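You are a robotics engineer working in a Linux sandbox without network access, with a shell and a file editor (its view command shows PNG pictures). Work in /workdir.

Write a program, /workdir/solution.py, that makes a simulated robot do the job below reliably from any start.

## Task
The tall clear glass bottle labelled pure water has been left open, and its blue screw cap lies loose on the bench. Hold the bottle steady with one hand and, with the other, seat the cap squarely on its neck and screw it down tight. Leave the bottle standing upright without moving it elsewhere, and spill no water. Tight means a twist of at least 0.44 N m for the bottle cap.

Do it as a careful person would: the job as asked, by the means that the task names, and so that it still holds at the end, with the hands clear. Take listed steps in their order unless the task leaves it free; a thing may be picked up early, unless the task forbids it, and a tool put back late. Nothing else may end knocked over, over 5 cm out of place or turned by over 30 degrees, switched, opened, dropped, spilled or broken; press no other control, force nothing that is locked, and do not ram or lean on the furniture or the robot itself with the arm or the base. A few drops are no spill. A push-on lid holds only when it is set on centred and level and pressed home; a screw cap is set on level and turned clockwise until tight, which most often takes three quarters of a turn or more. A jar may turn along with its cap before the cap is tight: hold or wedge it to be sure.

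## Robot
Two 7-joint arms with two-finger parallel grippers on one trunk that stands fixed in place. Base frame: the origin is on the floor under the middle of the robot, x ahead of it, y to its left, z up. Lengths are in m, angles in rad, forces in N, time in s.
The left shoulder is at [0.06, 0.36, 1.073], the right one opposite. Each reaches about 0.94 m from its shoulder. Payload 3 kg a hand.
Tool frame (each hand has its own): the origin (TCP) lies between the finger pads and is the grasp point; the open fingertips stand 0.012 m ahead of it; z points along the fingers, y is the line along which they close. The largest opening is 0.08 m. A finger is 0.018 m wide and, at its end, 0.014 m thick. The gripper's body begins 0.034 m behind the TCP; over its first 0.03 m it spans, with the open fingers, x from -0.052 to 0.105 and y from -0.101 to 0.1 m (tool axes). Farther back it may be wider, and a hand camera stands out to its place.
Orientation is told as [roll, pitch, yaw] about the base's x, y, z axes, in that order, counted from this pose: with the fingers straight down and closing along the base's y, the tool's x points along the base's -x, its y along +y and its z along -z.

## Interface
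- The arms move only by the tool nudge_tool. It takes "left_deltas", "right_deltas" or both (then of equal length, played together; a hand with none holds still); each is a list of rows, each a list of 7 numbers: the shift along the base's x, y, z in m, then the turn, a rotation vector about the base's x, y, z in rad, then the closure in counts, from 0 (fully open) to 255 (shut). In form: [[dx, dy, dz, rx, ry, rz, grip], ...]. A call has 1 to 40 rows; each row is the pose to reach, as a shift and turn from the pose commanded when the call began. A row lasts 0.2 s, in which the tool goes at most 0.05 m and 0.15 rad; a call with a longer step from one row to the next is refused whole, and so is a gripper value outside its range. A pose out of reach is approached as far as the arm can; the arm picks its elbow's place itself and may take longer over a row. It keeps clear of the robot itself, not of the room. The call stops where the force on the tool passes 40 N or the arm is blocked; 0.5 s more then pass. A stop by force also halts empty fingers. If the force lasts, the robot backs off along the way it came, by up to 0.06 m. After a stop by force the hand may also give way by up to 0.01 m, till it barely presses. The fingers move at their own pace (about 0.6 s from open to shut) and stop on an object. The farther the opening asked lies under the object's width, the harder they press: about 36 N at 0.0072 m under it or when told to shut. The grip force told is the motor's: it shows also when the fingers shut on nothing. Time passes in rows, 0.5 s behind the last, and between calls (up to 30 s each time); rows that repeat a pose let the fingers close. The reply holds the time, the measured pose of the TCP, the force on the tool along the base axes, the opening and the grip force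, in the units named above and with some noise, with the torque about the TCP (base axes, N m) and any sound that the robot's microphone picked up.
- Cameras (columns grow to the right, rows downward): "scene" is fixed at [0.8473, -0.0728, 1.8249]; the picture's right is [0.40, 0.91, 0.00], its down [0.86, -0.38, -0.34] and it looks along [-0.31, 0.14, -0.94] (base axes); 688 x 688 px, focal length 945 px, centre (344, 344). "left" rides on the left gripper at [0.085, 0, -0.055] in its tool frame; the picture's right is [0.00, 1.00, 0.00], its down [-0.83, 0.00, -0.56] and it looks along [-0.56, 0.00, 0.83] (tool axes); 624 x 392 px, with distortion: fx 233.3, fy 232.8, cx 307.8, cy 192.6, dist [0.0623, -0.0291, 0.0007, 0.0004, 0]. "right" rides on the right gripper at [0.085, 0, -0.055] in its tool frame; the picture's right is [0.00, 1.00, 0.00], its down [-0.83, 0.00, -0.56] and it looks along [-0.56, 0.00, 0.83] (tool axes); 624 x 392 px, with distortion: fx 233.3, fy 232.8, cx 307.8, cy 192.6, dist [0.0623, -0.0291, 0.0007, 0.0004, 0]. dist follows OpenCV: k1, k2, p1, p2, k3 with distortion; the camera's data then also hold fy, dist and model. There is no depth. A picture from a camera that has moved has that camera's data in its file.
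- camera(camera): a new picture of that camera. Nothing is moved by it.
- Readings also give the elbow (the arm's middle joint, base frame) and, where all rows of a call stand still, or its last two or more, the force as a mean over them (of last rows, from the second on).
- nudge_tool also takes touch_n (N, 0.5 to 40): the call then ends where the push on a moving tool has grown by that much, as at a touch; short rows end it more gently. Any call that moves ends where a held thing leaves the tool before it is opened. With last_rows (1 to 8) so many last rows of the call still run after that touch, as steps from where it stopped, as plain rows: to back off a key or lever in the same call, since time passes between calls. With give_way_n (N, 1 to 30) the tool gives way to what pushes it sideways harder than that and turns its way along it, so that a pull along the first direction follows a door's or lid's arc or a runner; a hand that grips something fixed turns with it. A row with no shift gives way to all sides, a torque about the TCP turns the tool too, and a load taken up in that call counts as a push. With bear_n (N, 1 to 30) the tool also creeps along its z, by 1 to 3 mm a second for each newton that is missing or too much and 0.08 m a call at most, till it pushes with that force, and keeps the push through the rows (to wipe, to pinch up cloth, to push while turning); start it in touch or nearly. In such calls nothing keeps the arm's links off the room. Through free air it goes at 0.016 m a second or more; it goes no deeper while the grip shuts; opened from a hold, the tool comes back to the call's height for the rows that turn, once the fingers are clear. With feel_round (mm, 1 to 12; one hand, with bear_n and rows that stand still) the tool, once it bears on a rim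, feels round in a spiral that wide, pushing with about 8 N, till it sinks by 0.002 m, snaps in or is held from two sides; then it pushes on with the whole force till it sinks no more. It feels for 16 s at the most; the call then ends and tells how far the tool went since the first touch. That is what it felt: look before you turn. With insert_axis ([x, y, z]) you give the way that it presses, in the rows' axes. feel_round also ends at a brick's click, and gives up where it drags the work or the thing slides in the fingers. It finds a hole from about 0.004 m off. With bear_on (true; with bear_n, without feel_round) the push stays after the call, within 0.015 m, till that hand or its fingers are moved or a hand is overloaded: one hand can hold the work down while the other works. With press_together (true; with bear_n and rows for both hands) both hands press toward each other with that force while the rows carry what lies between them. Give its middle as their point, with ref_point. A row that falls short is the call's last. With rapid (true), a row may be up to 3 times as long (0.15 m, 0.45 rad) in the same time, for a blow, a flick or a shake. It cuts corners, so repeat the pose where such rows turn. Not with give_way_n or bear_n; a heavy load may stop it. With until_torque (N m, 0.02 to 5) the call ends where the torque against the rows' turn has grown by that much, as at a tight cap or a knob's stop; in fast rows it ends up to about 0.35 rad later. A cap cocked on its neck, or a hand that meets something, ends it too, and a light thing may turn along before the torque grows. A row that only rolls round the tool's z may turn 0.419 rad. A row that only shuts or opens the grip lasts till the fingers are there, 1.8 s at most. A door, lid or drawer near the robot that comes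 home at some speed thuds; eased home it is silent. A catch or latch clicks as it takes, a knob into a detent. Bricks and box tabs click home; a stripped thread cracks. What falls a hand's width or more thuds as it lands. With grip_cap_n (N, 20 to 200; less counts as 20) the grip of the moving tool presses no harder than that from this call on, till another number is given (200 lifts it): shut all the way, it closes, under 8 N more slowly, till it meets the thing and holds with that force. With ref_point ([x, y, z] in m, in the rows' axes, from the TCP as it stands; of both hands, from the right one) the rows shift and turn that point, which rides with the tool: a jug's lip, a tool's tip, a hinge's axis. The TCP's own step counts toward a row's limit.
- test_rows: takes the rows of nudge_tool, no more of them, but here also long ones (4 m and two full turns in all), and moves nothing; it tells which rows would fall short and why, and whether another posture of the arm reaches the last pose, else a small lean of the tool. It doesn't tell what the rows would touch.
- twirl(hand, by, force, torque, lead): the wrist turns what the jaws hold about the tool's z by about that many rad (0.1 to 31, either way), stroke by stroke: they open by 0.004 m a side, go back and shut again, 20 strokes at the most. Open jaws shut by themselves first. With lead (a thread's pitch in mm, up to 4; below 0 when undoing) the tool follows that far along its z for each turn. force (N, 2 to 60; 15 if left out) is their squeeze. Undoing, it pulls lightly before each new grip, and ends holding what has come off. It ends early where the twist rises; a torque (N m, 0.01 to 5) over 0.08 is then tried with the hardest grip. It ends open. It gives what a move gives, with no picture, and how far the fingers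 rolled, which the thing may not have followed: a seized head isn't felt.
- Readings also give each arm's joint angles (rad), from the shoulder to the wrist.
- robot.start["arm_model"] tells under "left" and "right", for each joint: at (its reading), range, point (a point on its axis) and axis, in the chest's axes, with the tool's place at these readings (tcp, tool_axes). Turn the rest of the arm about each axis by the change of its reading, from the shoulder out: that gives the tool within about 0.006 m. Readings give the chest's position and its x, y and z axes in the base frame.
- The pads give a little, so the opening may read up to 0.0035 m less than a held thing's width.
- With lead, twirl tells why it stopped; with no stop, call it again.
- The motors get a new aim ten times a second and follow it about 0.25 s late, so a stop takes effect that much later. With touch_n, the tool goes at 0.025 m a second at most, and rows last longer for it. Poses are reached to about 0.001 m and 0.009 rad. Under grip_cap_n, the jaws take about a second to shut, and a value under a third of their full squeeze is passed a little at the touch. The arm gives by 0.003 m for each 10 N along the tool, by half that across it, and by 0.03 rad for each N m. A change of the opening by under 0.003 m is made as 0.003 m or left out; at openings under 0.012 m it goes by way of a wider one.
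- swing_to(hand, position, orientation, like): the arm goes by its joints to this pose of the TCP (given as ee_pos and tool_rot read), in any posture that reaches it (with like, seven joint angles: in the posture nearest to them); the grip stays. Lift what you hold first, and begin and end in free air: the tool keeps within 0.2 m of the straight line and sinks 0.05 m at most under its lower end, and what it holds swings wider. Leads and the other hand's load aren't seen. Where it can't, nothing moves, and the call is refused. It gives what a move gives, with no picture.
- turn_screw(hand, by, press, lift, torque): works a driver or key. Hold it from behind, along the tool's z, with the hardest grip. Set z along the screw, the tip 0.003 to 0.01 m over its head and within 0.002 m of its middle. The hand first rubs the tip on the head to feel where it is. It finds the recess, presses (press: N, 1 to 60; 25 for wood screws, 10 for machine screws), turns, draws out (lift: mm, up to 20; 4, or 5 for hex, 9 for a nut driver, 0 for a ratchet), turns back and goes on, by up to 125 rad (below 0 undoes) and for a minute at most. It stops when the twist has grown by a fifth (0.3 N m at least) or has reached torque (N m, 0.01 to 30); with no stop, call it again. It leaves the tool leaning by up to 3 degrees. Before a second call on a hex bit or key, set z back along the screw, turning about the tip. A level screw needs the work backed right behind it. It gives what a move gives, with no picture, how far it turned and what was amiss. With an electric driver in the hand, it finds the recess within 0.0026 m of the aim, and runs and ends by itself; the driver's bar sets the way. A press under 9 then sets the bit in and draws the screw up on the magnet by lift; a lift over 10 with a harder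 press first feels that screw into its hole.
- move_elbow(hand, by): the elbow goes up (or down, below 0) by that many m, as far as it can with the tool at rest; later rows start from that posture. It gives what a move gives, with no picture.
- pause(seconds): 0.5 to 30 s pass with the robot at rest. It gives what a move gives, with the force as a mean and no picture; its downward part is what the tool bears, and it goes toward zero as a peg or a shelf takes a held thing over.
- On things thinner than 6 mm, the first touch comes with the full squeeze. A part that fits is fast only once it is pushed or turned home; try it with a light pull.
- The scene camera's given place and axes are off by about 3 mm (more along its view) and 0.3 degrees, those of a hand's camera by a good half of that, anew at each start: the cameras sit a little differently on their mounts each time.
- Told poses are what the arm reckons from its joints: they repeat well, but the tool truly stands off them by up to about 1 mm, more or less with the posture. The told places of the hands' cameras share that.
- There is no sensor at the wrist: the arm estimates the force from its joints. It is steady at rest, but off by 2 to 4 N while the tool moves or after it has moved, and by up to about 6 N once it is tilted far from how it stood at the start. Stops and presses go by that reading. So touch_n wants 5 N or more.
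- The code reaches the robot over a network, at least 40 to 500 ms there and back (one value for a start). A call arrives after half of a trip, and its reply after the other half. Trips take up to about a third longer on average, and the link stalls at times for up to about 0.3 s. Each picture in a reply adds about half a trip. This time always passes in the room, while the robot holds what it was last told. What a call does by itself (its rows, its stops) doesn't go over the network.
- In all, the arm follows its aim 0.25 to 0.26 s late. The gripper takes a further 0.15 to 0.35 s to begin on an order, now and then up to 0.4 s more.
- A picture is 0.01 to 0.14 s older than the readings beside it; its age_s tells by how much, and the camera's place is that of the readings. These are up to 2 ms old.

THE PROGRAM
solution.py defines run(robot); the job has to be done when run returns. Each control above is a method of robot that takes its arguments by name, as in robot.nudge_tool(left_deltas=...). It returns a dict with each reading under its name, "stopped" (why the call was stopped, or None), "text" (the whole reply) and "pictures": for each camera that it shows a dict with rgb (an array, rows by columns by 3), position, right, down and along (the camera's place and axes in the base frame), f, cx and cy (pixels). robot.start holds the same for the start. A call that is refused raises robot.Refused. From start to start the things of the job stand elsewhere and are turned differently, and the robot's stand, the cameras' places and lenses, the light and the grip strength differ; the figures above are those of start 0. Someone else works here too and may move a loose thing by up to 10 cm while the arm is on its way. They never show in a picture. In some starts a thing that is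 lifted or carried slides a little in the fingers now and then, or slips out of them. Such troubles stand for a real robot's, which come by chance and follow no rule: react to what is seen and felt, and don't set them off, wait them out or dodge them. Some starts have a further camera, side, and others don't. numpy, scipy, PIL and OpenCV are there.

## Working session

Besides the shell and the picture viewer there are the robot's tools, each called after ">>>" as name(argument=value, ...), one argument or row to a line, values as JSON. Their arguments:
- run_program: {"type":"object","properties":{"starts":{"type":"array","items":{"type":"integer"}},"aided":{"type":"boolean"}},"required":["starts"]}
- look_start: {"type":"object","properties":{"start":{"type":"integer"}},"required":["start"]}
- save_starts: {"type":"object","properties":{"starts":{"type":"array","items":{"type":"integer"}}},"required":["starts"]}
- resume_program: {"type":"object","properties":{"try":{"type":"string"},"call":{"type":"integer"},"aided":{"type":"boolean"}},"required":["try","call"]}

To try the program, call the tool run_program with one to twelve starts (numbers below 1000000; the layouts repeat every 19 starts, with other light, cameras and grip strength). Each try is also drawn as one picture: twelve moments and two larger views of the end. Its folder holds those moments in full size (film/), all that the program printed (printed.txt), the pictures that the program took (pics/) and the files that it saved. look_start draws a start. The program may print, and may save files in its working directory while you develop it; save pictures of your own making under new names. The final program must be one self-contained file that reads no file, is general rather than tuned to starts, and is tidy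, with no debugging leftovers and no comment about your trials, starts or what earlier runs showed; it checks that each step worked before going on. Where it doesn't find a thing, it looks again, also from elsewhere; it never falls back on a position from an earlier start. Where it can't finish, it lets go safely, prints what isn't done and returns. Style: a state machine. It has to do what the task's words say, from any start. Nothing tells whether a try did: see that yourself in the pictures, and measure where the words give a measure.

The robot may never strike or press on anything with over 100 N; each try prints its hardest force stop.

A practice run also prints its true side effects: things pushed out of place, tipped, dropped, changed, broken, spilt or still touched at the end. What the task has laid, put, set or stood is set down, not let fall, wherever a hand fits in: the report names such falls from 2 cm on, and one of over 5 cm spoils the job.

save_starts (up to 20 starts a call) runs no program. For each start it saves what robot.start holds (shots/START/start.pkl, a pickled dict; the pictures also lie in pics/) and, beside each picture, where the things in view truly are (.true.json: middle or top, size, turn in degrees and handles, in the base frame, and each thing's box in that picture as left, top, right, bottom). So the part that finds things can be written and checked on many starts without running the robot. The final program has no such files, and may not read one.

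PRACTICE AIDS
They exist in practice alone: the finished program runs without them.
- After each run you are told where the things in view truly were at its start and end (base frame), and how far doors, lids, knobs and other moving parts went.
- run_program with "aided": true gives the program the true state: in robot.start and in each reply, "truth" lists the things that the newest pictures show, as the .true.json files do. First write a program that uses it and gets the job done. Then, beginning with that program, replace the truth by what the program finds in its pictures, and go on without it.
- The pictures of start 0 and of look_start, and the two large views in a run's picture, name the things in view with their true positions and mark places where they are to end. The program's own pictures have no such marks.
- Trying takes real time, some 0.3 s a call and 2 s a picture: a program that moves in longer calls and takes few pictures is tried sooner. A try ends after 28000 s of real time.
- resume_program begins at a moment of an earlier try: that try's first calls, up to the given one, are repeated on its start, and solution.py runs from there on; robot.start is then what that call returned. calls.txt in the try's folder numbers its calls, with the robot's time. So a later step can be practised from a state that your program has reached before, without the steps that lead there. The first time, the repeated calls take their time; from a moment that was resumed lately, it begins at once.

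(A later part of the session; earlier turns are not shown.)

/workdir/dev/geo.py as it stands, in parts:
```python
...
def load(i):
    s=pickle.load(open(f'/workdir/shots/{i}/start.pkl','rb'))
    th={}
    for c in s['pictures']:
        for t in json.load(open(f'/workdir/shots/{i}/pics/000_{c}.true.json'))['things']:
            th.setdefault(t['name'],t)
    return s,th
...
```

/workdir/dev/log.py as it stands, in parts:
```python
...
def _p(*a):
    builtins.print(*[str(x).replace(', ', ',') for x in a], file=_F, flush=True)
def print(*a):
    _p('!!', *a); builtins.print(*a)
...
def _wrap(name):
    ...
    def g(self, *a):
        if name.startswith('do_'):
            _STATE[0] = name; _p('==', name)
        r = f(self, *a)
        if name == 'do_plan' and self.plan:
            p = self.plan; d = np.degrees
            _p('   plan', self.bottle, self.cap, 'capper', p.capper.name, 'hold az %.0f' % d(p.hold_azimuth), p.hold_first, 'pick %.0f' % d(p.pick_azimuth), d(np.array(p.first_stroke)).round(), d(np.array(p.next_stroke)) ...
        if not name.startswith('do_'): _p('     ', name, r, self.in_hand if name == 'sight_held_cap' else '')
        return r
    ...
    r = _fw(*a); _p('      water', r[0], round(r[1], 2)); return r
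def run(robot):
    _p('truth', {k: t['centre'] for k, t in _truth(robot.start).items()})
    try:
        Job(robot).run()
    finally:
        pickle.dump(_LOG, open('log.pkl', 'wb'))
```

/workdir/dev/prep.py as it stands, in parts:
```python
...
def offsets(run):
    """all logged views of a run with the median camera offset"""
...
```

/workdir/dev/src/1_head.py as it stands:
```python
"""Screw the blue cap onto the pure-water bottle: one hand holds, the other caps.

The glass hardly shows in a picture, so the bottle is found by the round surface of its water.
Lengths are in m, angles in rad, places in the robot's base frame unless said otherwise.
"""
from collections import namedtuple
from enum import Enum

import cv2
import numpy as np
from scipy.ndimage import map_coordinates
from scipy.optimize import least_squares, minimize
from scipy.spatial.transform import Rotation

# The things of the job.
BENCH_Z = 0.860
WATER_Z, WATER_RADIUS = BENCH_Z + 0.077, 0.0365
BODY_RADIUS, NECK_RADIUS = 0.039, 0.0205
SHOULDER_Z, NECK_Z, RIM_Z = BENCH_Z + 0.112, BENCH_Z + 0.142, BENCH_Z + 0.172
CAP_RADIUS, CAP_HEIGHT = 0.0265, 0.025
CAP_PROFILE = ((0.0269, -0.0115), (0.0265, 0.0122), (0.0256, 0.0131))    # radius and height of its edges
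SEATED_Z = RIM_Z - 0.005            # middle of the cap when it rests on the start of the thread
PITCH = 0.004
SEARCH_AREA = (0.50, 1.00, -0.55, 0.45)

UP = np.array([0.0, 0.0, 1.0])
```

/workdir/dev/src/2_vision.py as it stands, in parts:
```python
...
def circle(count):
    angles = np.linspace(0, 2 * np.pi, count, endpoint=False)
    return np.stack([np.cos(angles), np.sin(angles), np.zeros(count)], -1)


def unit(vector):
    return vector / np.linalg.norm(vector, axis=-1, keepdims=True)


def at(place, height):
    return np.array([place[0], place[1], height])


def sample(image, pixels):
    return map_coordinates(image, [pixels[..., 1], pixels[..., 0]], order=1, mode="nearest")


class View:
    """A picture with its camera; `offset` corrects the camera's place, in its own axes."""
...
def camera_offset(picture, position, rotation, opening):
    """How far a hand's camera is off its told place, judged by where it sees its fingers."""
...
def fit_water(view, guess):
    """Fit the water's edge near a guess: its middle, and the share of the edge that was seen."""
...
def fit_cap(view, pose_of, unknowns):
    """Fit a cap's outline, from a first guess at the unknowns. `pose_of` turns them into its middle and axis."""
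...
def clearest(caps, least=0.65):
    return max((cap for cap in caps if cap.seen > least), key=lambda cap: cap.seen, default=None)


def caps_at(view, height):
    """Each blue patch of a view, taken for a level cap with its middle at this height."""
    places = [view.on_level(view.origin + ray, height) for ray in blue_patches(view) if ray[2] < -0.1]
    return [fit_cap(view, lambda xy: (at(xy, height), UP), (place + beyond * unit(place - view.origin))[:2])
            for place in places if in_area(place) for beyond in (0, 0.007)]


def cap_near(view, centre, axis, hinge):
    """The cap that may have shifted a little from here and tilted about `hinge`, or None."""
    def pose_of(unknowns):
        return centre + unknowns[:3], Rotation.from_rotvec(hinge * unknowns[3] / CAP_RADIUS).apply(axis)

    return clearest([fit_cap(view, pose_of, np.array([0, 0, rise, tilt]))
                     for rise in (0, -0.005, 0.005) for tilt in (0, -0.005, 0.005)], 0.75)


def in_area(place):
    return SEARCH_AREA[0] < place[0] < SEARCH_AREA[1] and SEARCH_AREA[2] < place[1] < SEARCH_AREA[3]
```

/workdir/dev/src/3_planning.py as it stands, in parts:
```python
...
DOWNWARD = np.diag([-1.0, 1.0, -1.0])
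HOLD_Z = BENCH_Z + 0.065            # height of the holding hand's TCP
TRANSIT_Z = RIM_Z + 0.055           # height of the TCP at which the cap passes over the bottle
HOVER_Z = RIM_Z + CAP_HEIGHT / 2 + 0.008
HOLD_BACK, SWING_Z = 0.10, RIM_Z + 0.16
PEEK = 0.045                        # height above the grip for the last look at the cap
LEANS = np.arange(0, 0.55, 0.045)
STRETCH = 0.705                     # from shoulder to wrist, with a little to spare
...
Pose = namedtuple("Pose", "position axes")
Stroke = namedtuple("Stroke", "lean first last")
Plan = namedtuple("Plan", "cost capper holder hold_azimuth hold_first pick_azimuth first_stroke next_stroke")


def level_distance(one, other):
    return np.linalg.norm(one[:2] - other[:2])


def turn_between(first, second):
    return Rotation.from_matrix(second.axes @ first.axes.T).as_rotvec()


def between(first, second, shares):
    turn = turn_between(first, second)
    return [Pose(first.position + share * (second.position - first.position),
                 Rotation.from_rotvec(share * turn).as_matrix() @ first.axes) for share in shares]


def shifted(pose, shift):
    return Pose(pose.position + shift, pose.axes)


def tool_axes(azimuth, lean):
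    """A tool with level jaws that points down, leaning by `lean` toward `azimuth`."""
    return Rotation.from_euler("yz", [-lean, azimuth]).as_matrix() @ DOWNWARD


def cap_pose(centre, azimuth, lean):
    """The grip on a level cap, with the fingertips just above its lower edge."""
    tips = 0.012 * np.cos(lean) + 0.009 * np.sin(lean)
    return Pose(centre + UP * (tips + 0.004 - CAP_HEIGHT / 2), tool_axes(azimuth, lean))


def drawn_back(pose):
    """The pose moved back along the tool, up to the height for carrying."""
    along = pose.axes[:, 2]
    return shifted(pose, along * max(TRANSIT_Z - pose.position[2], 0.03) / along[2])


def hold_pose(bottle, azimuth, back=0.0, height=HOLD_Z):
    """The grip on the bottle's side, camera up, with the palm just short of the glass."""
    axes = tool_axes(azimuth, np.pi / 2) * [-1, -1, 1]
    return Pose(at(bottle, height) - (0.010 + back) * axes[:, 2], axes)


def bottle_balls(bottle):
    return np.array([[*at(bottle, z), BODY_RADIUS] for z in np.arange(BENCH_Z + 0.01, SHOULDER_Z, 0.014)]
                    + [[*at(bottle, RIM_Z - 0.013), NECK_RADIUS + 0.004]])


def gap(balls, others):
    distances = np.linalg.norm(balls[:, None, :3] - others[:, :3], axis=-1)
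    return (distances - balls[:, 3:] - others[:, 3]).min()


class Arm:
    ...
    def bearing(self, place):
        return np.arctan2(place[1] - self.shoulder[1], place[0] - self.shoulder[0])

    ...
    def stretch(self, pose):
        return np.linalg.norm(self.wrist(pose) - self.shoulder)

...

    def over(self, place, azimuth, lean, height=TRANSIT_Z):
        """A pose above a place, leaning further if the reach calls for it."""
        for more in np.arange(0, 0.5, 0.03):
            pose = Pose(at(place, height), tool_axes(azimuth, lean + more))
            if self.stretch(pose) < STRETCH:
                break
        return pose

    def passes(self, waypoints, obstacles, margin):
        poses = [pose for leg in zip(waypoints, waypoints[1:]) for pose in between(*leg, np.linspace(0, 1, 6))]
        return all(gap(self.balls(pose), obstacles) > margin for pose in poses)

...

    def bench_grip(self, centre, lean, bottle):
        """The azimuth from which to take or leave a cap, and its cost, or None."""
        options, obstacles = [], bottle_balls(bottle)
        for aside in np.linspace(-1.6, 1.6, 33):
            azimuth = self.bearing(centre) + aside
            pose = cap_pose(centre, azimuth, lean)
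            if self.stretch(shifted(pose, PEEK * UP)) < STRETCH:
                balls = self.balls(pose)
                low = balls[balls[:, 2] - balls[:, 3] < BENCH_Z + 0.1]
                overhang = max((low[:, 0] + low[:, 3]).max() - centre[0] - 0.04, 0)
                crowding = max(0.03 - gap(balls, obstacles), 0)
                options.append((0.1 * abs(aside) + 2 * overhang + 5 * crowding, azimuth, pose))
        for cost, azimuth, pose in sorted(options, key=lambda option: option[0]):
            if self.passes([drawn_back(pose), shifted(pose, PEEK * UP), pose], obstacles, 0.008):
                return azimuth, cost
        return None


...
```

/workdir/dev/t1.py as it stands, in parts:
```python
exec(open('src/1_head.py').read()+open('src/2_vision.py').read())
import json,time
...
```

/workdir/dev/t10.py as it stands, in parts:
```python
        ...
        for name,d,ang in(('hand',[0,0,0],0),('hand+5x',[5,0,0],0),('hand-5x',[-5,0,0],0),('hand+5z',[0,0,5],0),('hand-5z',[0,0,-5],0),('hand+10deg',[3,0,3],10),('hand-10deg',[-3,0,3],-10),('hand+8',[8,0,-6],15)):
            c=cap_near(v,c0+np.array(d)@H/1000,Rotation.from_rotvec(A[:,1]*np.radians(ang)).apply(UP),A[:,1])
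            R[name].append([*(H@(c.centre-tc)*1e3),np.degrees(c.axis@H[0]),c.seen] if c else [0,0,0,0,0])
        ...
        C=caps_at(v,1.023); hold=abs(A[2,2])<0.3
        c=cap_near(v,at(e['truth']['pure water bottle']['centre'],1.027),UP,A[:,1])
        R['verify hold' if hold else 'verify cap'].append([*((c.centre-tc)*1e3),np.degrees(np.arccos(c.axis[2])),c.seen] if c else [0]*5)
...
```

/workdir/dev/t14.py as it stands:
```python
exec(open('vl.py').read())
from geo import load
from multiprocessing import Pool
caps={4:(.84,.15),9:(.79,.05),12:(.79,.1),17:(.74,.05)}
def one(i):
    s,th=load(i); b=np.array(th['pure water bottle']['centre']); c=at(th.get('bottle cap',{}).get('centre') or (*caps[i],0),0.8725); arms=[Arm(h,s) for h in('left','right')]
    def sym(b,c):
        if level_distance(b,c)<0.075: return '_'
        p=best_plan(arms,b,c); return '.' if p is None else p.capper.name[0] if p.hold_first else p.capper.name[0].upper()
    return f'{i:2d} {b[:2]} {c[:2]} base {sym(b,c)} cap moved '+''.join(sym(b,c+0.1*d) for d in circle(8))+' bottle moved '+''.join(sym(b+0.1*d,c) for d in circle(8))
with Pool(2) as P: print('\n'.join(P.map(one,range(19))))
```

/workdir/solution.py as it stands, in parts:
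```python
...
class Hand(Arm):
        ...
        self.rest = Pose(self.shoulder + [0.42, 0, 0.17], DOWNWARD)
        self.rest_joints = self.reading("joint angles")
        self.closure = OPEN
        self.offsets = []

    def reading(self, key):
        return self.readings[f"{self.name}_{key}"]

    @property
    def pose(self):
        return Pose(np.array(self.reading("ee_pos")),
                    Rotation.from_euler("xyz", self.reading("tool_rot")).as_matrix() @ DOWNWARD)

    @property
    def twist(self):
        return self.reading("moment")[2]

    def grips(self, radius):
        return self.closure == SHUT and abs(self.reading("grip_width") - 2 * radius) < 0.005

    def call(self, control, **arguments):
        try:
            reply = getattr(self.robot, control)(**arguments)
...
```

```bash
cd /workdir/dev; python - <<'EOF'
p='src/2_vision.py'; s=open(p).read()
a=s.index('def cap_near'); b=s.index('def in_area')
s=s[:a]+'''def cap_near(view, centre, axis=UP):
    """The cap that may have shifted and tilted a little from here, or None."""
    hinges = np.array([view.axes[0], np.cross(axis, view.axes[0])]) / CAP_RADIUS

    def pose_of(unknowns):
        return centre + unknowns[:3], Rotation.from_rotvec(unknowns[3:] @ hinges).apply(axis)

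    return clearest([fit_cap(view, pose_of, np.array([0, 0, rise, tilt, 0]))
                     for rise in (0, -0.005, 0.005) for tilt in (0, -0.005, 0.005)], 0.75)


def cap_on_bench(view):
    return clearest(caps_at(view, LYING_Z))


def cap_on_bottle(view, bottle):
    rough = clearest([cap for cap in caps_at(view, RIM_Z) if level_distance(cap.centre, bottle) < 0.04], 0.1)
    cap = rough and cap_near(view, rough.centre)
    return cap if cap and np.linalg.norm(cap.centre - at(bottle, RIM_Z)) < 0.03 else None


'''+s[b:]
s=s.replace('''def sample(image''','''def level_distance(one, other):
    return np.linalg.norm(one[:2] - other[:2])


def sample(image''')
open(p,'w').write(s)
p='src/1_head.py'; s=open(p).read()
s=s.replace('SEATED_Z = RIM_Z - 0.005            # middle of the cap when it rests on the start of the thread\n','''LYING_Z = BENCH_Z + CAP_HEIGHT / 2  # middle of the cap when it lies on the bench
SEATED_Z = RIM_Z - 0.005            # and when it rests on the start of the thread
''')
open(p,'w').write(s)
p='src/3_planning.py'; s=open(p).read()
s=s.replace('''def level_distance(one, other):
    return np.linalg.norm(one[:2] - other[:2])


''','')
s=s.replace('Plan = namedtuple("Plan", "cost capper holder hold_azimuth hold_first pick_azimuth first_stroke next_stroke")','Plan = namedtuple("Plan", "cost capper holder hold_azimuth hold_first pick_azimuth lean")')
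s=s.replace('''    """The pose moved back along the tool, up to the height for carrying."""
    along = pose.axes[:, 2]
    return shifted(pose, along * max(TRANSIT_Z - pose.position[2], 0.03) / along[2])''','''    """The pose moved back along the tool, up to above the bottle's height."""
    along = pose.axes[:, 2]
    return shifted(pose, along * max(TRANSIT_Z - pose.position[2], 0.08) / along[2])''')
a=s.index('    def over(self'); b=s.index('    def passes(')
s=s[:a]+'''    def raised(self, pose, height=TRANSIT_Z):
        """The pose at another height, drawn in no more than the reach calls for."""
        inward = unit(at(self.shoulder - pose.position, 0))
        poses = [Pose(at(pose.position, height) + step * inward, pose.axes) for step in np.arange(0, 0.3, 0.005)]
        return next((pose for pose in poses if self.stretch(pose) < STRETCH), poses[-1])

'''+s[b:]
a=s.index('    def bench_grip(')
s=s[:a]+'''    def best_stroke(self, bottle, holder_balls):
        return max((self.stroke(bottle, lean, holder_balls) for lean in LEANS),
                   key=lambda stroke: min(stroke.first - stroke.last, 1.3) - stroke.lean)

    def bench_grip(self, centre, lean, bottle):
        """The azimuth from which to take or leave a cap, and its cost, or None."""
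        options, obstacles = [], bottle_balls(bottle)
        for aside in np.linspace(-1.6, 1.6, 33):
            azimuth = self.bearing(centre) + aside
            pose = cap_pose(centre, azimuth, lean)
            if self.stretch(shifted(pose, PEEK * UP)) < STRETCH:
                balls = self.balls(pose)
                low = balls[balls[:, 2] - balls[:, 3] < BENCH_Z + 0.1]
                overhang = max((low[:, 0] + low[:, 3]).max() - centre[0] - 0.04, 0)
                crowding = max(0.03 - gap(balls, obstacles), 0)
                options.append((0.1 * abs(aside) + 2 * overhang + 5 * crowding, azimuth, pose))
        for cost, azimuth, pose in sorted(options, key=lambda option: option[0]):
            peek = shifted(pose, PEEK * UP)
            if self.passes([drawn_back(pose), peek, pose, peek, self.raised(pose)], obstacles, 0.008):
                return azimuth, cost
        return None


def plans_for(capper, holder, bottle, cap, hold_azimuth):
    """The ways to do the job with these roles. The cap is picked and seated with one and the same lean."""
    holder_balls = holder.balls(hold_pose(bottle, hold_azimuth))
    for lean in LEANS:
        stroke = capper.stroke(bottle, lean, holder_balls)
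        if stroke.first - stroke.last < 0.35:
            continue
        if cap[2] > NECK_Z:
            yield Plan(lean, capper, holder, hold_azimuth, True, stroke.first, lean)
            continue
        grip = capper.bench_grip(cap, lean, bottle)
        if grip is None:
            continue
        azimuth, cost = grip
        pose = cap_pose(cap, azimuth, lean)
        carry = [drawn_back(pose), pose, capper.raised(pose), capper.raised(cap_pose(bottle, stroke.first, lean))]
        approach = [hold_pose(bottle, hold_azimuth, HOLD_BACK), hold_pose(bottle, hold_azimuth)]
        hold_first = (capper.passes(carry, holder_balls, 0.02)
                      and holder.passes(approach, np.array([[*cap, CAP_RADIUS + 0.003]]), 0.01))
        cost += lean + 0.15 * (not hold_first) + 0.1 * max(1 - (stroke.first - stroke.last), 0)
        yield Plan(cost, capper, holder, hold_azimuth, hold_first, azimuth, lean)


def best_plan(arms, bottle, cap):
    plans = []
    for capper, holder in (arms, arms[::-1]):
        hold_azimuth = holder.hold_azimuth(bottle)
        if hold_azimuth is not None:
            plans += plans_for(capper, holder, bottle, cap, hold_azimuth)
    return min(plans, key=lambda plan: plan.cost, default=None)


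def places_for_cap(bottle, cap):
    """Where the cap may be laid: its last place on the bench, or abreast of the bottle. The nearest first."""
    places = [at((x, bottle[1] + aside), LYING_Z)
              for x in (bottle[0], (bottle[0] + cap[0]) / 2) for aside in (-0.18, -0.13, 0.13, 0.18)]
    return sorted(places + [cap] * bool(cap[2] < NECK_Z), key=lambda place: level_distance(place, cap))
'''
open(p,'w').write(s)
EOF
cat > src/4_hand.py <<'EOF'


# ---------------------------------------------------------------------------- moving

OPEN, ROUND_CAP, LOOSE, SHUT = 0, 30, 58, 255
ROW_SHIFT, ROW_TURN = 0.04, 0.13

Load = namedtuple("Load", "offset lean")    # a held cap: its middle in tool axes, and the lean that levels it


class Setback(Exception):
    """A step did not work out."""


class Hand(Arm):
    """One arm with its gripper and camera. `aim` is the pose last commanded."""

    def __init__(self, robot, name, readings):
        super().__init__(name, readings)
        self.robot, self.readings = robot, readings
        self.aim = self.pose
        self.rest = Pose(self.shoulder + [0.42, 0, 0.17], DOWNWARD)
        self.rest_joints = self.reading("joint angles")
        self.closure, self.load = OPEN, None
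        self.offsets = []

    def reading(self, key):
        return self.readings[f"{self.name}_{key}"]

    @property
    def pose(self):
        return Pose(np.array(self.reading("ee_pos")),
                    Rotation.from_euler("xyz", self.reading("tool_rot")).as_matrix() @ DOWNWARD)

    @property
    def twist(self):
        return self.reading("moment")[2]

    def grips(self, radius):
        return self.closure == SHUT and abs(self.reading("grip_width") - 2 * radius) < 0.005

    def call(self, control, **arguments):
        try:
            reply = getattr(self.robot, control)(**arguments)
        except self.robot.Refused as refusal:
            raise Setback(f"the {self.name} arm refused: {refusal}") from None
        self.readings.update(reply)
        return reply

    def view_of(self, picture):
        offset = camera_offset(picture, *self.pose, self.reading("grip_width"))
        if offset is not None:
            self.offsets.append(offset)
        return View(picture, np.median(self.offsets, axis=0) if self.offsets else np.zeros(3))

    def look(self):
        return self.view_of(self.call("camera", camera=self.name)["pictures"][self.name])

    def follow(self, poses, **options):
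        """Pass through the poses, one a row. Tells why the hand stopped early, if it did."""
        for first in range(0, len(poses), 40):
            part = poses[first:first + 40]
            rows = [[*(pose.position - self.aim.position).tolist(), *turn_between(self.aim, pose).tolist(),
                     self.closure] for pose in part]
            stopped = self.call("nudge_tool", **{f"{self.name}_deltas": rows}, **options)["stopped"]
            astray = np.linalg.norm(self.pose.position - part[-1].position) > 0.004
            self.aim = self.pose if stopped or astray else part[-1]
            if stopped:
                return stopped
        return None

    def line_to(self, goal, shift):
        """Rows that ease off toward the goal and end at rest."""
        work = max(np.linalg.norm(goal.position - self.aim.position) / shift,
                   np.linalg.norm(turn_between(self.aim, goal)) / ROW_TURN)
        times = np.linspace(0, 1, int(1.5 * work) + 3)[1:]
        return between(self.aim, goal, 3 * times ** 2 - 2 * times ** 3)

    def move(self, *waypoints, shift=ROW_SHIFT):
        for goal in waypoints:
            stopped = self.follow(self.line_to(goal, shift))
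            if stopped:
                raise Setback(f"the {self.name} hand {stopped}")
        if np.linalg.norm(self.pose.position - waypoints[-1].position) > 0.012:
            raise Setback(f"the {self.name} hand fell short of its goal")

    def feel(self, goal, force=6.0):
        """Creep toward a goal until something is touched; a touch counts once it is felt twice."""
        touch = None
        for _ in range(5):
            count = int(np.linalg.norm(goal.position - self.aim.position) / 0.003) + 1
            if not self.follow(between(self.aim, goal, np.arange(1, count + 1) / count), touch_n=force):
                return False
            if touch is not None and np.linalg.norm(self.pose.position - touch) < 0.0015:
                break
            touch = self.pose.position
        return True

    def set_jaws(self, closure):
        self.closure, self.load = closure, None
        self.follow([self.aim])

    def swing(self, goal, joints):
        orientation = Rotation.from_matrix(goal.axes @ DOWNWARD).as_euler("xyz")
        stopped = self.call("swing_to", hand=self.name, position=goal.position.tolist(),
                            orientation=orientation.tolist(), like=list(joints))["stopped"]
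        self.aim = self.pose
        if stopped:
            raise Setback(f"the {self.name} arm {stopped}")

    def wrist_up_joints(self, place):
        """A posture that keeps the wrist above a level hand, and so off the bench."""
        return [float(self.inward * self.bearing(place)) - 0.6, 0.85, 0.5, 1.7, 2.5, 0.75, 0.0]

    @property
    def is_level(self):
        return self.aim.axes[2, 2] > -0.4

    def back_off(self):
        """Take the hand a short way from what it works on."""
        position, axes = self.aim
        if position[2] > TRANSIT_Z - 0.01:
            return
        if self.is_level:
            self.move(shifted(self.aim, -0.04 * axes[:, 2]), shift=0.012)
            self.move(Pose(position - HOLD_BACK * axes[:, 2] + 0.05 * UP, axes))
        else:
            self.move(shifted(self.aim, 0.035 * UP))

    def park(self):
        """Rise above everything on the bench and go to rest."""
        if self.is_level:
            self.move(Pose(at(self.aim.position, SWING_Z), self.aim.axes))
            self.swing(self.rest, self.rest_joints)
            return
        if self.aim.position[2] < TRANSIT_Z - 0.01:
            self.move(self.raised(self.aim))
        if np.linalg.norm(self.aim.position - self.rest.position) > 0.01:
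            self.move(self.rest)

    # -- with the cap

    @property
    def has_cap(self):
        return self.load is not None and self.grips(CAP_RADIUS)

    @property
    def cap_centre(self):
        return self.pose.position + self.pose.axes @ self.load.offset

    def note_cap(self, centre, lean):
        self.load = Load((centre - self.pose.position) @ self.pose.axes * [1, 0, 1], lean)

    def grip_cap(self, centre, lean):
        self.set_jaws(SHUT)
        self.note_cap(centre, lean)
        if not self.has_cap:
            raise Setback("the fingers missed the cap")

    def check_cap(self):
        """See how the cap sits in the fingers now."""
        if not self.has_cap:
            raise Setback("the cap has slipped out of the fingers")
        axes = self.pose.axes
        cap = cap_near(self.look(), self.cap_centre, axes @ tool_axes(0, self.load.lean)[2])
        if cap:
            lean = np.arctan2(-cap.axis @ axes[:, 0], -cap.axis @ axes[:, 2])
            self.note_cap(cap.centre, lean if abs(lean - self.load.lean) > 0.045 else self.load.lean)

    def carrying(self, centre, azimuth):
        """The pose in which the held cap is level, with its middle at `centre`."""
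        axes = tool_axes(azimuth, self.load.lean)
        return Pose(centre - axes @ self.load.offset, axes)

    def turn_cap(self, angle, **options):
        """Turn the held cap clockwise and follow the thread. Tells how far the hand turned, and why it stopped."""
        before, (position, axes) = self.pose, self.aim
        centre = position + axes @ self.load.offset
        poses = []
        for part in np.linspace(0, angle, int(abs(angle) / 0.08) + 2)[1:]:
            turn = Rotation.from_rotvec(-part * UP).as_matrix()
            poses.append(Pose(centre + turn @ (position - centre) - UP * PITCH * part / (2 * np.pi), turn @ axes))
        stopped = self.follow(poses, **options)
        if not self.has_cap:
            raise Setback("the cap has slipped out of the fingers")
        return -turn_between(before, self.pose)[2], stopped

    def regrip(self, azimuth, stroke):
        """Loosen the fingers, go back round the cap to the start of a stroke and grip again."""
        centre, ways = self.cap_centre, np.array([(azimuth, self.load.lean), (stroke.first, stroke.lean)])
        self.set_jaws(LOOSE)
        count = int(np.abs(ways[1] - ways[0]).sum() / 0.1) + 2
        if self.follow([cap_pose(centre, *way) for way in np.linspace(*ways, count)]):
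            raise Setback("the hand met something on its way back round the cap")
        self.grip_cap(centre, stroke.lean)
EOF
cat > src/5_job.py <<'EOF'


# ---------------------------------------------------------------------------- the job

TIGHT, FIRM, FIRST_TWIST = 0.72, 0.52, 0.25     # N m: the twist aimed at, one that will do, and where to go gently
MOST_SETBACKS = 8
LOOKOUTS = ((0.58, 0.14, 1.24), (0.66, 0.30, 1.18), (0.60, 0.00, 1.16))


class State(Enum):
    SURVEY, PLAN, RELAY, HOLD, PICK, SEAT, SCREW, RELEASE, VERIFY, RECOVER, GIVE_UP, DONE = range(12)


class Job:
    """The state machine. Each do_ method carries out one state and returns the next, or raises a Setback."""

    def __init__(self, robot):
        readings = dict(robot.start)
        self.hands = [Hand(robot, name, readings) for name in ("left", "right")]
        self.pictures = robot.start["pictures"]
        self.bottle = self.cap = self.plan = None

    def run(self):
        state, setbacks = State.SURVEY, 0
        while state is not State.DONE:
            try:
                state = getattr(self, "do_" + state.name.lower())()
            except Setback as setback:
                print(f"{state.name}: {setback}")
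                setbacks += 1
                state = State.RECOVER if setbacks < MOST_SETBACKS else State.GIVE_UP

    @property
    def carrier(self):
        return next((hand for hand in self.hands if hand.has_cap), None)

    def on_neck(self, cap):
        return level_distance(cap, self.bottle) < 0.01 and NECK_Z < cap[2] < SEATED_Z + 0.005

    # -- looking

    def all_views(self):
        hands = {hand.name: hand for hand in self.hands}
        pictures, self.pictures = self.pictures, dict.fromkeys(self.pictures)
        views = {}
        for name, picture in pictures.items():
            picture = picture or self.hands[0].call("camera", camera=name)["pictures"][name]
            views[name] = hands[name].view_of(picture) if name in hands else View(picture)
        return views

    def find_bottle(self, views):
        place, score = search_water(views.values(), SEARCH_AREA)
        if score < 1.1:
            return None
        centre, seen = max((fit_water(views[hand.name], place) for hand in self.hands), key=lambda fit: fit[1])
        return centre if seen > 0.7 else place

    def find_cap(self, views):
        cap = (clearest(filter(None, map(cap_on_bench, views.values())))
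               or clearest(filter(None, (cap_on_bottle(view, self.bottle) for view in views.values()))))
        return cap and cap.centre

    def sight_bottle(self, hand, radius):
        """Where a hand's camera sees the bottle, near its last known place."""
        view = hand.look()
        x, y = self.bottle[:2]
        place, _ = search_water([view], (x - radius, x + radius, y - radius, y + radius))
        centre, seen = fit_water(view, place)
        return centre if seen > 0.6 else None

    def sight_cap(self, hand):
        view = hand.look()
        cap = cap_on_bottle(view, self.bottle) if self.cap[2] > NECK_Z else cap_on_bench(view)
        return cap and cap.centre

    def check_places(self):
        """Before a hand goes down: make sure that neither thing is seen at another place."""
        views = self.all_views()
        sightings = [("bottle", self.bottle, self.find_bottle(views))]
        if not self.carrier:
            sightings.append(("cap", self.cap, self.find_cap(views)))
        for name, known, seen in sightings:
            if seen is not None and level_distance(seen, known) > 0.025:
                raise Setback(f"the {name} has been moved")

    # -- handling the cap

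    def take_cap(self, hand, azimuth, lean):
        hand.set_jaws(ROUND_CAP)
        hand.move(drawn_back(cap_pose(self.cap, azimuth, lean)))
        if not any(other.grips(BODY_RADIUS) for other in self.hands):
            self.check_places()
        for slack in (0.02, 0.008):
            seen = self.sight_cap(hand)
            if seen is None or level_distance(seen, self.cap) > slack:
                raise Setback("the cap isn't where it was")
            self.cap = seen
            if slack == 0.02:
                hand.move(shifted(cap_pose(self.cap, azimuth, lean), PEEK * UP))
        if hand.feel(cap_pose(self.cap, azimuth, lean), 8):
            raise Setback("the hand met something on its way to the cap")
        hand.grip_cap(self.cap, lean)

    def lift_cap(self, hand):
        hand.move(shifted(hand.aim, PEEK * UP), hand.raised(hand.aim))

    def lay_cap(self, hand, places):
        """Set the held cap down at the first of the places where the hand feels the bench under it."""
        for place in places:
            grip = hand.bench_grip(place, hand.load.lean, self.bottle)
            if grip is None:
                continue
            hand.move(hand.raised(hand.carrying(place, grip[0])), hand.carrying(place + PEEK * UP, grip[0]))
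            hand.check_cap()
            if hand.feel(hand.carrying(place - 0.012 * UP, grip[0])) and hand.cap_centre[2] < LYING_Z + 0.01:
                hand.set_jaws(ROUND_CAP)
                hand.back_off()
                hand.park()
                return
            self.lift_cap(hand)
        raise Setback("there is no place to lay the cap")

    def let_go(self):
        """Open the hands and back them off, the upper one first. A cap that would fall is kept."""
        for hand in sorted(self.hands, key=lambda hand: hand.is_level):
            if hand.closure != OPEN and (not hand.has_cap or self.on_neck(hand.cap_centre)):
                hand.set_jaws(OPEN if hand.is_level else ROUND_CAP)
            hand.back_off()

    def park(self):
        for hand in sorted(self.hands, key=lambda hand: hand.is_level):
            hand.park()

    # -- states

    def do_survey(self):
        lookouts = [(hand, np.array(place) * [1, -hand.inward, 1]) for place in LOOKOUTS for hand in self.hands]
        for hand, place in [(None, None)] + lookouts:
            if hand:
                hand.move(hand.raised(Pose(place, tool_axes(hand.bearing(place), 0)), place[2]))
            views = self.all_views()
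            if hand:
                hand.park()
            missing, bottle = "bottle", self.find_bottle(views)
            if bottle is not None:
                missing, self.bottle = "cap", bottle
                cap = self.cap if self.carrier else self.find_cap(views)
                if cap is not None:
                    self.cap = cap
                    return State.PLAN
        raise Setback(f"the {missing} is not to be seen")

    def do_plan(self):
        self.plan = None if self.carrier else best_plan(self.hands, self.bottle, self.cap)
        if self.plan is None:
            return State.RELAY
        (self.plan.capper if self.plan.hold_first else self.plan.holder).park()
        return State.HOLD if self.plan.hold_first else State.PICK

    def do_relay(self):
        """Lay the cap at a place from which it can be taken to the bottle."""
        places = [place for place in places_for_cap(self.bottle, self.cap) if best_plan(self.hands, self.bottle, place)]
        if not places:
            raise Setback("the bottle is out of the reach of one hand")
        if not self.carrier:
            grips = [(lean + grip[1], hand, grip[0], lean) for hand in self.hands for lean in np.arange(0, 0.9, 0.05)
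                     if (grip := hand.bench_grip(self.cap, lean, self.bottle))
                     and any(hand.bench_grip(place, lean, self.bottle) for place in places)]
            if not grips:
                raise Setback("the cap is out of reach")
            _, hand, azimuth, lean = min(grips, key=lambda grip: grip[0])
            self.park()
            self.take_cap(hand, azimuth, lean)
            self.lift_cap(hand)
        self.lay_cap(self.carrier, places)
        return State.SURVEY

    def do_hold(self):
        hand, azimuth = self.plan.holder, self.plan.hold_azimuth
        hand.set_jaws(OPEN)
        hand.swing(hold_pose(self.bottle, azimuth, HOLD_BACK, SWING_Z), hand.wrist_up_joints(self.bottle))
        self.check_places()
        for back, height, slack in ((HOLD_BACK, RIM_Z + 0.06, 0.02), (0.06, HOLD_Z + 0.07, 0.01), (0.04, HOLD_Z, 0.005)):
            hand.move(hold_pose(self.bottle, azimuth, back, height))
            seen = self.sight_bottle(hand, 0.025)
            if seen is None and height == HOLD_Z:
                continue
            if seen is None or level_distance(seen, self.bottle) > slack:
                raise Setback("the bottle isn't where it was")
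            self.bottle = seen
        if hand.feel(hold_pose(self.bottle, azimuth)):
            raise Setback("the holding hand met something")
        hand.set_jaws(SHUT)
        seen = self.sight_bottle(hand, 0.01)
        if seen is None or not hand.grips(BODY_RADIUS):
            raise Setback("the bottle isn't in the grip")
        position, axes = hand.pose
        self.bottle = seen - ((seen - position) @ axes[:, 1]) * axes[:, 1]
        return State.PICK if self.plan.hold_first else State.SEAT

    def first_stroke(self):
        """The sweep that the hand can make with the cap as it holds it now."""
        capper, holder = self.plan.capper, self.plan.holder
        if not capper.has_cap:
            raise Setback("the cap has slipped out of the fingers")
        stroke = capper.stroke(self.bottle, capper.load.lean, holder.balls(hold_pose(self.bottle, self.plan.hold_azimuth)))
        if stroke.first == stroke.last:
            raise Setback("the cap sits too far askew in the fingers")
        return stroke

    def do_pick(self):
        hand = self.plan.capper
        self.take_cap(hand, self.plan.pick_azimuth, self.plan.lean)
        if self.on_neck(self.cap):
            return State.SCREW
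        self.lift_cap(hand)
        if self.plan.hold_first:
            return State.SEAT
        hand.move(hand.raised(hand.carrying(self.bottle - [0, 0.08 * hand.inward, 0], self.first_stroke().first)))
        return State.HOLD

    def do_seat(self):
        hand = self.plan.capper
        hand.move(hand.raised(hand.carrying(self.bottle, self.first_stroke().first)))
        for aside in np.vstack([np.zeros((2, 3)), 0.003 * circle(4)]):
            hand.check_cap()
            azimuth, neck = self.first_stroke().first, self.bottle + aside
            hand.move(hand.carrying(at(neck, HOVER_Z), azimuth))
            hand.check_cap()
            lean = hand.load.lean
            hand.move(hand.carrying(at(neck, HOVER_Z), azimuth))
            touched = hand.feel(hand.carrying(at(neck, SEATED_Z - 0.008), azimuth))
            hand.check_cap()
            if touched and self.on_neck(hand.cap_centre) and hand.load.lean == lean:
                return State.SCREW
            hand.move(hand.raised(hand.aim))
        raise Setback("the cap doesn't go onto the neck")

    def do_screw(self):
        capper, holder = self.plan.capper, self.plan.holder
        stroke, later_stroke = self.first_stroke(), capper.best_stroke(self.bottle, holder.balls(holder.pose))
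        unloaded = [capper.twist - holder.twist]
        turned, twist, gentle_until, firm_since = 0.0, 0.0, 0.0, None
        while turned < 5 * np.pi:
            room = capper.azimuth - stroke.last
            if room < 0.05:
                stroke = later_stroke
                capper.regrip(stroke)
                unloaded.append(capper.twist - holder.twist)
                continue
            if turned < gentle_until:
                step, stopped = capper.turn_cap(np.clip((TIGHT + 0.2 - twist) / 14, 0.02, 0.06))
            else:
                step, stopped = capper.turn_cap(room, until_torque=0.35)
            turned += step
            twist = (capper.twist - holder.twist - np.mean(unloaded)) / 2
            if stopped or twist > FIRST_TWIST:
                gentle_until = turned + 0.3
            if twist > FIRM and firm_since is None:
                firm_since = turned
            if twist > TIGHT or (twist > FIRM and turned > firm_since + 0.35):
                self.cap = capper.cap_centre
                return State.RELEASE
        raise Setback("the cap doesn't get tight")

    def do_release(self):
        self.let_go()
        return State.VERIFY

    def do_verify(self):
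        caps = [cap for hand in self.hands if (cap := cap_near(hand.look(), self.cap))]
        if not caps:
            raise Setback("the cap is not to be seen on the bottle")
        centre, axis = np.mean([cap[:2] for cap in caps], axis=0)
        if not self.on_neck(centre) or centre[2] > SEATED_Z - PITCH / 4 or axis @ UP < np.cos(0.08):
            raise Setback("the cap doesn't sit square and low on the neck")
        self.park()
        print("The cap is screwed down tight.")
        return State.DONE

    def do_recover(self):
        self.let_go()
        self.park()
        return State.SURVEY

    def do_give_up(self):
        print("Not done: the cap is not screwed down tight on the bottle.")
        try:
            self.let_go()
            self.park()
            if self.carrier:
                self.lay_cap(self.carrier, places_for_cap(self.bottle, self.cap))
        except Setback as setback:
            print(f"The hands are not clear: {setback}")
        return State.DONE


def run(robot):
    Job(robot).run()
EOF
python - <<'EOF'
p='src/4_hand.py'; s=open(p).read()
s=s.replace('''    def regrip(self, azimuth, stroke):''','''    def regrip(self, stroke):''').replace("np.array([(azimuth, self.load.lean),","np.array([(self.azimuth, self.load.lean),")
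s=s.replace('''    @property
    def twist(self):''','''    @property
    def azimuth(self):
        jaws = self.pose.axes[:, 1]
        return np.arctan2(-jaws[0], jaws[1])

    @property
    def twist(self):''')
open(p,'w').write(s)
s=open('log.py').read()
s=s.replace("p.hold_first, 'pick %.0f' % d(p.pick_azimuth), d(np.array(p.first_stroke)).round(), d(np.array(p.next_stroke)).round())","p.hold_first, 'pick %.0f lean %.0f' % (d(p.pick_azimuth), d(p.lean)))")
s=s.replace("_p('     ', name, r, self.in_hand if name == 'sight_held_cap' else '')","_p('     ', name, r)")
s=s.replace("def run(robot):","""_cn = cap_near
def cap_near(*a):
    r = _cn(*a); _p('      capfit', r and (r.centre, np.degrees(r.axis[:2]).round(1), round(float(r.seen), 2))); return r
_cc = Hand.check_cap
def _check_cap(self):
    b = self.load; _cc(self); _p('      load', (b.offset * 1e3).round(1), round(np.degrees(b.lean), 1), '->', (self.load.offset * 1e3).round(1), round(np.degrees(self.load.lean), 1))
Hand.check_cap = _check_cap
_sw = search_water
def search_water(*a):
    r = _sw(*a); _p('      search', r[0][:2], round(r[1], 2)); return r
def run(robot):""")
s=s.replace("[str(x).replace(', ', ',') for x in a]","[str(x).replace(', ', ',').replace('array','') for x in a]")
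open('log.py','w').write(s)
s=open('t10.py').read().replace(".apply(UP),A[:,1])",".apply(UP))").replace(",1.027),UP,A[:,1])",",1.027))")
open('t10.py','w').write(s)
EOF
./mk.sh; python t10.py | head -13; python t14.py
```

```text
bench0       11 mean [-0.25  0.27  0.5   0.    0.93] std [0.6  0.94 0.   0.   0.16] absmax [1.1 2.2 0.5 0.  1. ] minseen 0.57
bench1       9 mean [-0.05  0.08  0.5   0.    0.99] std [0.4  0.57 0.   0.   0.01] absmax [0.7 1.4 0.5 0.  1. ] minseen 0.96
bench2       9 mean [-0.05  0.    0.5   0.    0.81] std [0.74 0.66 0.   0.   0.2 ] absmax [1.5 1.2 0.5 0.  1. ] minseen 0.49
hand         23 mean [-0.39  0.14  0.19  0.4   0.98] std [0.34 0.54 0.77 0.67 0.03] absmax [1.  1.4 1.8 2.3 1. ] minseen 0.9
hand+5x      23 mean [-0.39  0.15  0.23  0.54  0.98] std [0.4  0.54 0.77 0.69 0.03] absmax [1.  1.3 1.7 2.3 1. ] minseen 0.93
hand-5x      23 mean [-0.32  0.15  0.12  0.3   0.98] std [0.39 0.55 0.78 0.86 0.03] absmax [1.  1.4 1.7 2.2 1. ] minseen 0.93
hand+5z      23 mean [-0.43  0.15  0.22  0.39  0.98] std [0.36 0.54 0.74 0.71 0.03] absmax [1.  1.4 1.6 2.2 1. ] minseen 0.92
hand-5z      23 mean [-0.31  0.13  0.12  0.29  0.98] std [0.35 0.55 0.81 0.75 0.03] absmax [1.  1.4 1.8 2.3 1. ] minseen 0.9
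hand+10deg   23 mean [-0.44  0.15  0.23  0.47  0.98] std [0.36 0.54 0.75 0.63 0.03] absmax [1.2 1.3 1.6 2.2 1. ] minseen 0.91
hand-10deg   23 mean [-0.4   0.15  0.2   0.39  0.98] std [0.33 0.55 0.78 0.69 0.03] absmax [1.  1.4 1.7 2.3 1. ] minseen 0.92
hand+8       23 mean [-0.29  0.16  0.14  0.58  0.89] std [0.39 0.53 0.73 0.7  0.28] absmax [1.1 1.3 1.6 2.2 1. ] minseen 0.0
verify hold  7 mean [-1.16 -0.32 -0.73  0.64  0.99] std [0.42 0.54 0.69 0.45 0.02] absmax [1.9 1.2 2.3 1.4 1. ] minseen 0.94
verify cap   7 mean [-0.46  0.29  0.39  0.74  0.99] std [0.53 1.03 0.42 0.67 0.03] absmax [1.4 2.2 1.  2.2 1. ] minseen 0.91
 0 [ 0.69  -0.054] [0.79 0.1 ] base l cap moved lllllLLl bottle moved lLLlllll
 1 [ 0.738 -0.126] [0.74 0.05] base R cap moved lllRRRLl bottle moved RRLllRRR
 2 [ 0.707 -0.257] [0.74 0.05] base R cap moved R.RRRRRR bottle moved .RRlRR..
 3 [ 0.683 -0.195] [0.74 0.1 ] base l cap moved lllRRRRl bottle moved RRllllRR
 4 [ 0.8   -0.008] [0.84 0.15] base l cap moved .llllL_. bottle moved .L_lll..
 5 [ 0.656 -0.19 ] [0.74 0.05] base R cap moved lllRRRRl bottle moved RRlllRRR
 6 [ 0.775 -0.153] [0.79 0.1 ] base R cap moved ...RRRR. bottle moved .RlllRR.
 7 [ 0.725 -0.259] [0.74 0.05] base R cap moved R.RRRRRR bottle moved .RRlRR..
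 8 [ 0.7   -0.114] [0.79 0.15] base l cap moved llllllll bottle moved .llllll.
 9 [ 0.723 -0.128] [0.79 0.05] base l cap moved llllRRl. bottle moved RLllllRR
10 [ 0.708 -0.077] [0.74 0.15] base l cap moved llllllll bottle moved RllllllR
11 [ 0.667 -0.178] [0.74 0.1 ] base l cap moved llllRRRl bottle moved RlllllRR
12 [ 0.774 -0.151] [0.79 0.1 ] base R cap moved ...RRRR. bottle moved .RllllR.
13 [ 0.752 -0.158] [0.79 0.1 ] base l cap moved lllRRRRl bottle moved .RllllR.
14 [ 0.699 -0.173] [0.79 0.1 ] base l cap moved llllRRRl bottle moved RlllllRR
15 [ 0.818 -0.186] [0.79 0.1 ] base R cap moved ...RRRR. bottle moved ..RllR..
16 [ 0.793 -0.167] [0.79 0.1 ] base R cap moved ...RRRR. bottle moved .RlllR..
17 [ 0.749 -0.123] [0.74 0.05] base R cap moved lllRRR_l bottle moved RR_llRRR
18 [ 0.691 -0.206] [0.79 0.05] base R cap moved lllRRRRl bottle moved RRlllRR.
```

>>> run_program(
  starts=[15,0,5,7],
  aided=true,
)

```text
start 15: the program ran to its end; ended at 897 s after 586 calls; force stops 0; side effects: none; picture: runs/013_start15/film.png
truly, at the start (base frame, m): pure water bottle middle [0.818, -0.186, 0.946], turned -50.0 degrees; bottle cap middle [0.79, 0.1, 0.872], turned -90.0 degrees; vial cap middle [0.939, 0.174, 0.918], turned -92.0 degrees; vial cap middle [0.937, 0.216, 0.918], turned -100.0 degrees; vial cap middle [0.941, 0.132, 0.918], turned -84.0 degrees; sample vial middle [0.939, 0.174, 0.892], turned -92.0 degrees; sample vial middle [0.937, 0.216, 0.892], turned -100.0 degrees; sample vial middle [0.941, 0.132, 0.892], turned -84.0 degrees
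truly, at the end (base frame, m): pure water bottle middle [0.815, -0.189, 0.946], turned -50.0 degrees
truly, parts that move: syringe plunger slides from 0 (shut) to 60 (open) mm: -0 at the start, -0 to -0 on the way, -0 at the end; spare computer power button slides from 0 (shut) to 2 (open) mm: -0 at the start, -0 to -0 on the way, -0 at the end; stirrer dial turns from 0 (shut) to 180 (open) degrees: 0 at the start, 0 to 0 on the way, 0 at the end; top lab drawer unit drawer slides from 0 (shut) to 455 (open) mm: 0 at the start, 0 to 0 on the way, 0 at the end; mixer cup slides from 0 (shut) to 4 (open) mm: -0 at the start, -0 to -0 on the way, -0 at the end
PICK: the right hand stopped in row 8 (right hand): the held thing left the tool; the commanded pose is now the measured one
SEAT: the cap doesn't go onto the neck
SEAT: the cap sits too far askew in the fingers
SEAT: the cap doesn't go onto the neck
SEAT: the cap sits too far askew in the fingers
SEAT: the cap doesn't go onto the neck
SEAT: the cap sits too far askew in the fingers
SEAT: the cap doesn't go onto the neck
Not done: the cap is not screwed down tight on the bottle.

start 0: the program ran to its end; ended at 120 s after 63 calls; force stops 0; side effects: none; picture: runs/013_start0/film.png
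truly, at the start (base frame, m): pure water bottle middle [0.69, -0.054, 0.946], turned 168.0 degrees; bottle cap middle [0.79, 0.1, 0.872], turned -90.0 degrees
truly, at the end (base frame, m): pure water bottle middle [0.689, -0.053, 0.946], turned 162.0 degrees; bottle cap middle [0.689, -0.053, 1.023], turned -42.0 degrees
truly, parts that move: stirrer dial turns from 0 (shut) to 180 (open) degrees: 0 at the start, 0 to 0 on the way, 0 at the end; mixer cup slides from 0 (shut) to 4 (open) mm: -0 at the start, -0 to -0 on the way, -0 at the end; spare computer power button slides from 0 (shut) to 2 (open) mm: -0 at the start, -0 to -0 on the way, -0 at the end; syringe plunger slides from 0 (shut) to 60 (open) mm: -0 at the start, -0 to -0 on the way, -0 at the end; top lab drawer unit drawer slides from 0 (shut) to 455 (open) mm: 0 at the start, 0 to 0 on the way, 0 at the end
The cap is screwed down tight.

start 5: the program ran to its end; ended at 113 s after 64 calls; force stops 0; side effects: none; picture: runs/013_start5/film.png
truly, at the start (base frame, m): pure water bottle middle [0.656, -0.19, 0.946], turned -1.0 degrees; bottle cap middle [0.74, 0.05, 0.872], turned -90.0 degrees; sponge middle [0.875, -0.3, 0.873]; medium beaker middle [0.885, -0.16, 0.907], turned -70.0 degrees; measuring cylinder middle [0.89, -0.49, 0.985], turned -90.0 degrees
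truly, at the end (base frame, m): pure water bottle middle [0.655, -0.19, 0.946], turned -2.0 degrees; bottle cap middle [0.655, -0.19, 1.023], turned -31.0 degrees
truly, parts that move: spare computer power button slides from 0 (shut) to 2 (open) mm: -0 at the start, -0 to -0 on the way, -0 at the end; syringe plunger slides from 0 (shut) to 60 (open) mm: -0 at the start, -0 to -0 on the way, -0 at the end; stirrer dial turns from 0 (shut) to 180 (open) degrees: 0 at the start, 0 to 0 on the way, 0 at the end; top lab drawer unit drawer slides from 0 (shut) to 455 (open) mm: 0 at the start, 0 to 0 on the way, 0 at the end; mixer cup slides from 0 (shut) to 4 (open) mm: -0 at the start, -0 to -0 on the way, -0 at the end
The cap is screwed down tight.

start 7: the program ran to its end; ended at 116 s after 69 calls; force stops 0; side effects: none; picture: runs/013_start7/film.png
truly, at the start (base frame, m): pure water bottle middle [0.725, -0.259, 0.946], turned 40.0 degrees; measuring cylinder middle [0.89, -0.49, 0.985], turned -90.0 degrees; bottle cap middle [0.74, 0.05, 0.872], turned -90.0 degrees
truly, at the end (base frame, m): pure water bottle middle [0.724, -0.259, 0.946], turned 40.0 degrees; bottle cap middle [0.724, -0.259, 1.023], turned -44.0 degrees
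truly, parts that move: spare computer power button slides from 0 (shut) to 2 (open) mm: -0 at the start, -0 to -0 on the way, -0 at the end; syringe plunger slides from 0 (shut) to 60 (open) mm: -0 at the start, -0 to -0 on the way, -0 at the end; top lab drawer unit drawer slides from 0 (shut) to 455 (open) mm: 0 at the start, 0 to 0 on the way, 0 at the end; stirrer dial turns from 0 (shut) to 180 (open) degrees: 0 at the start, 0 to 0 on the way, 0 at the end; mixer cup slides from 0 (shut) to 4 (open) mm: -0 at the start, -0 to -0 on the way, -0 at the end; tare key slides from 0 (shut) to 2 (open) mm: -0 at the start, -0 to -0 on the way, -0 at the end
The cap is screwed down tight.
```

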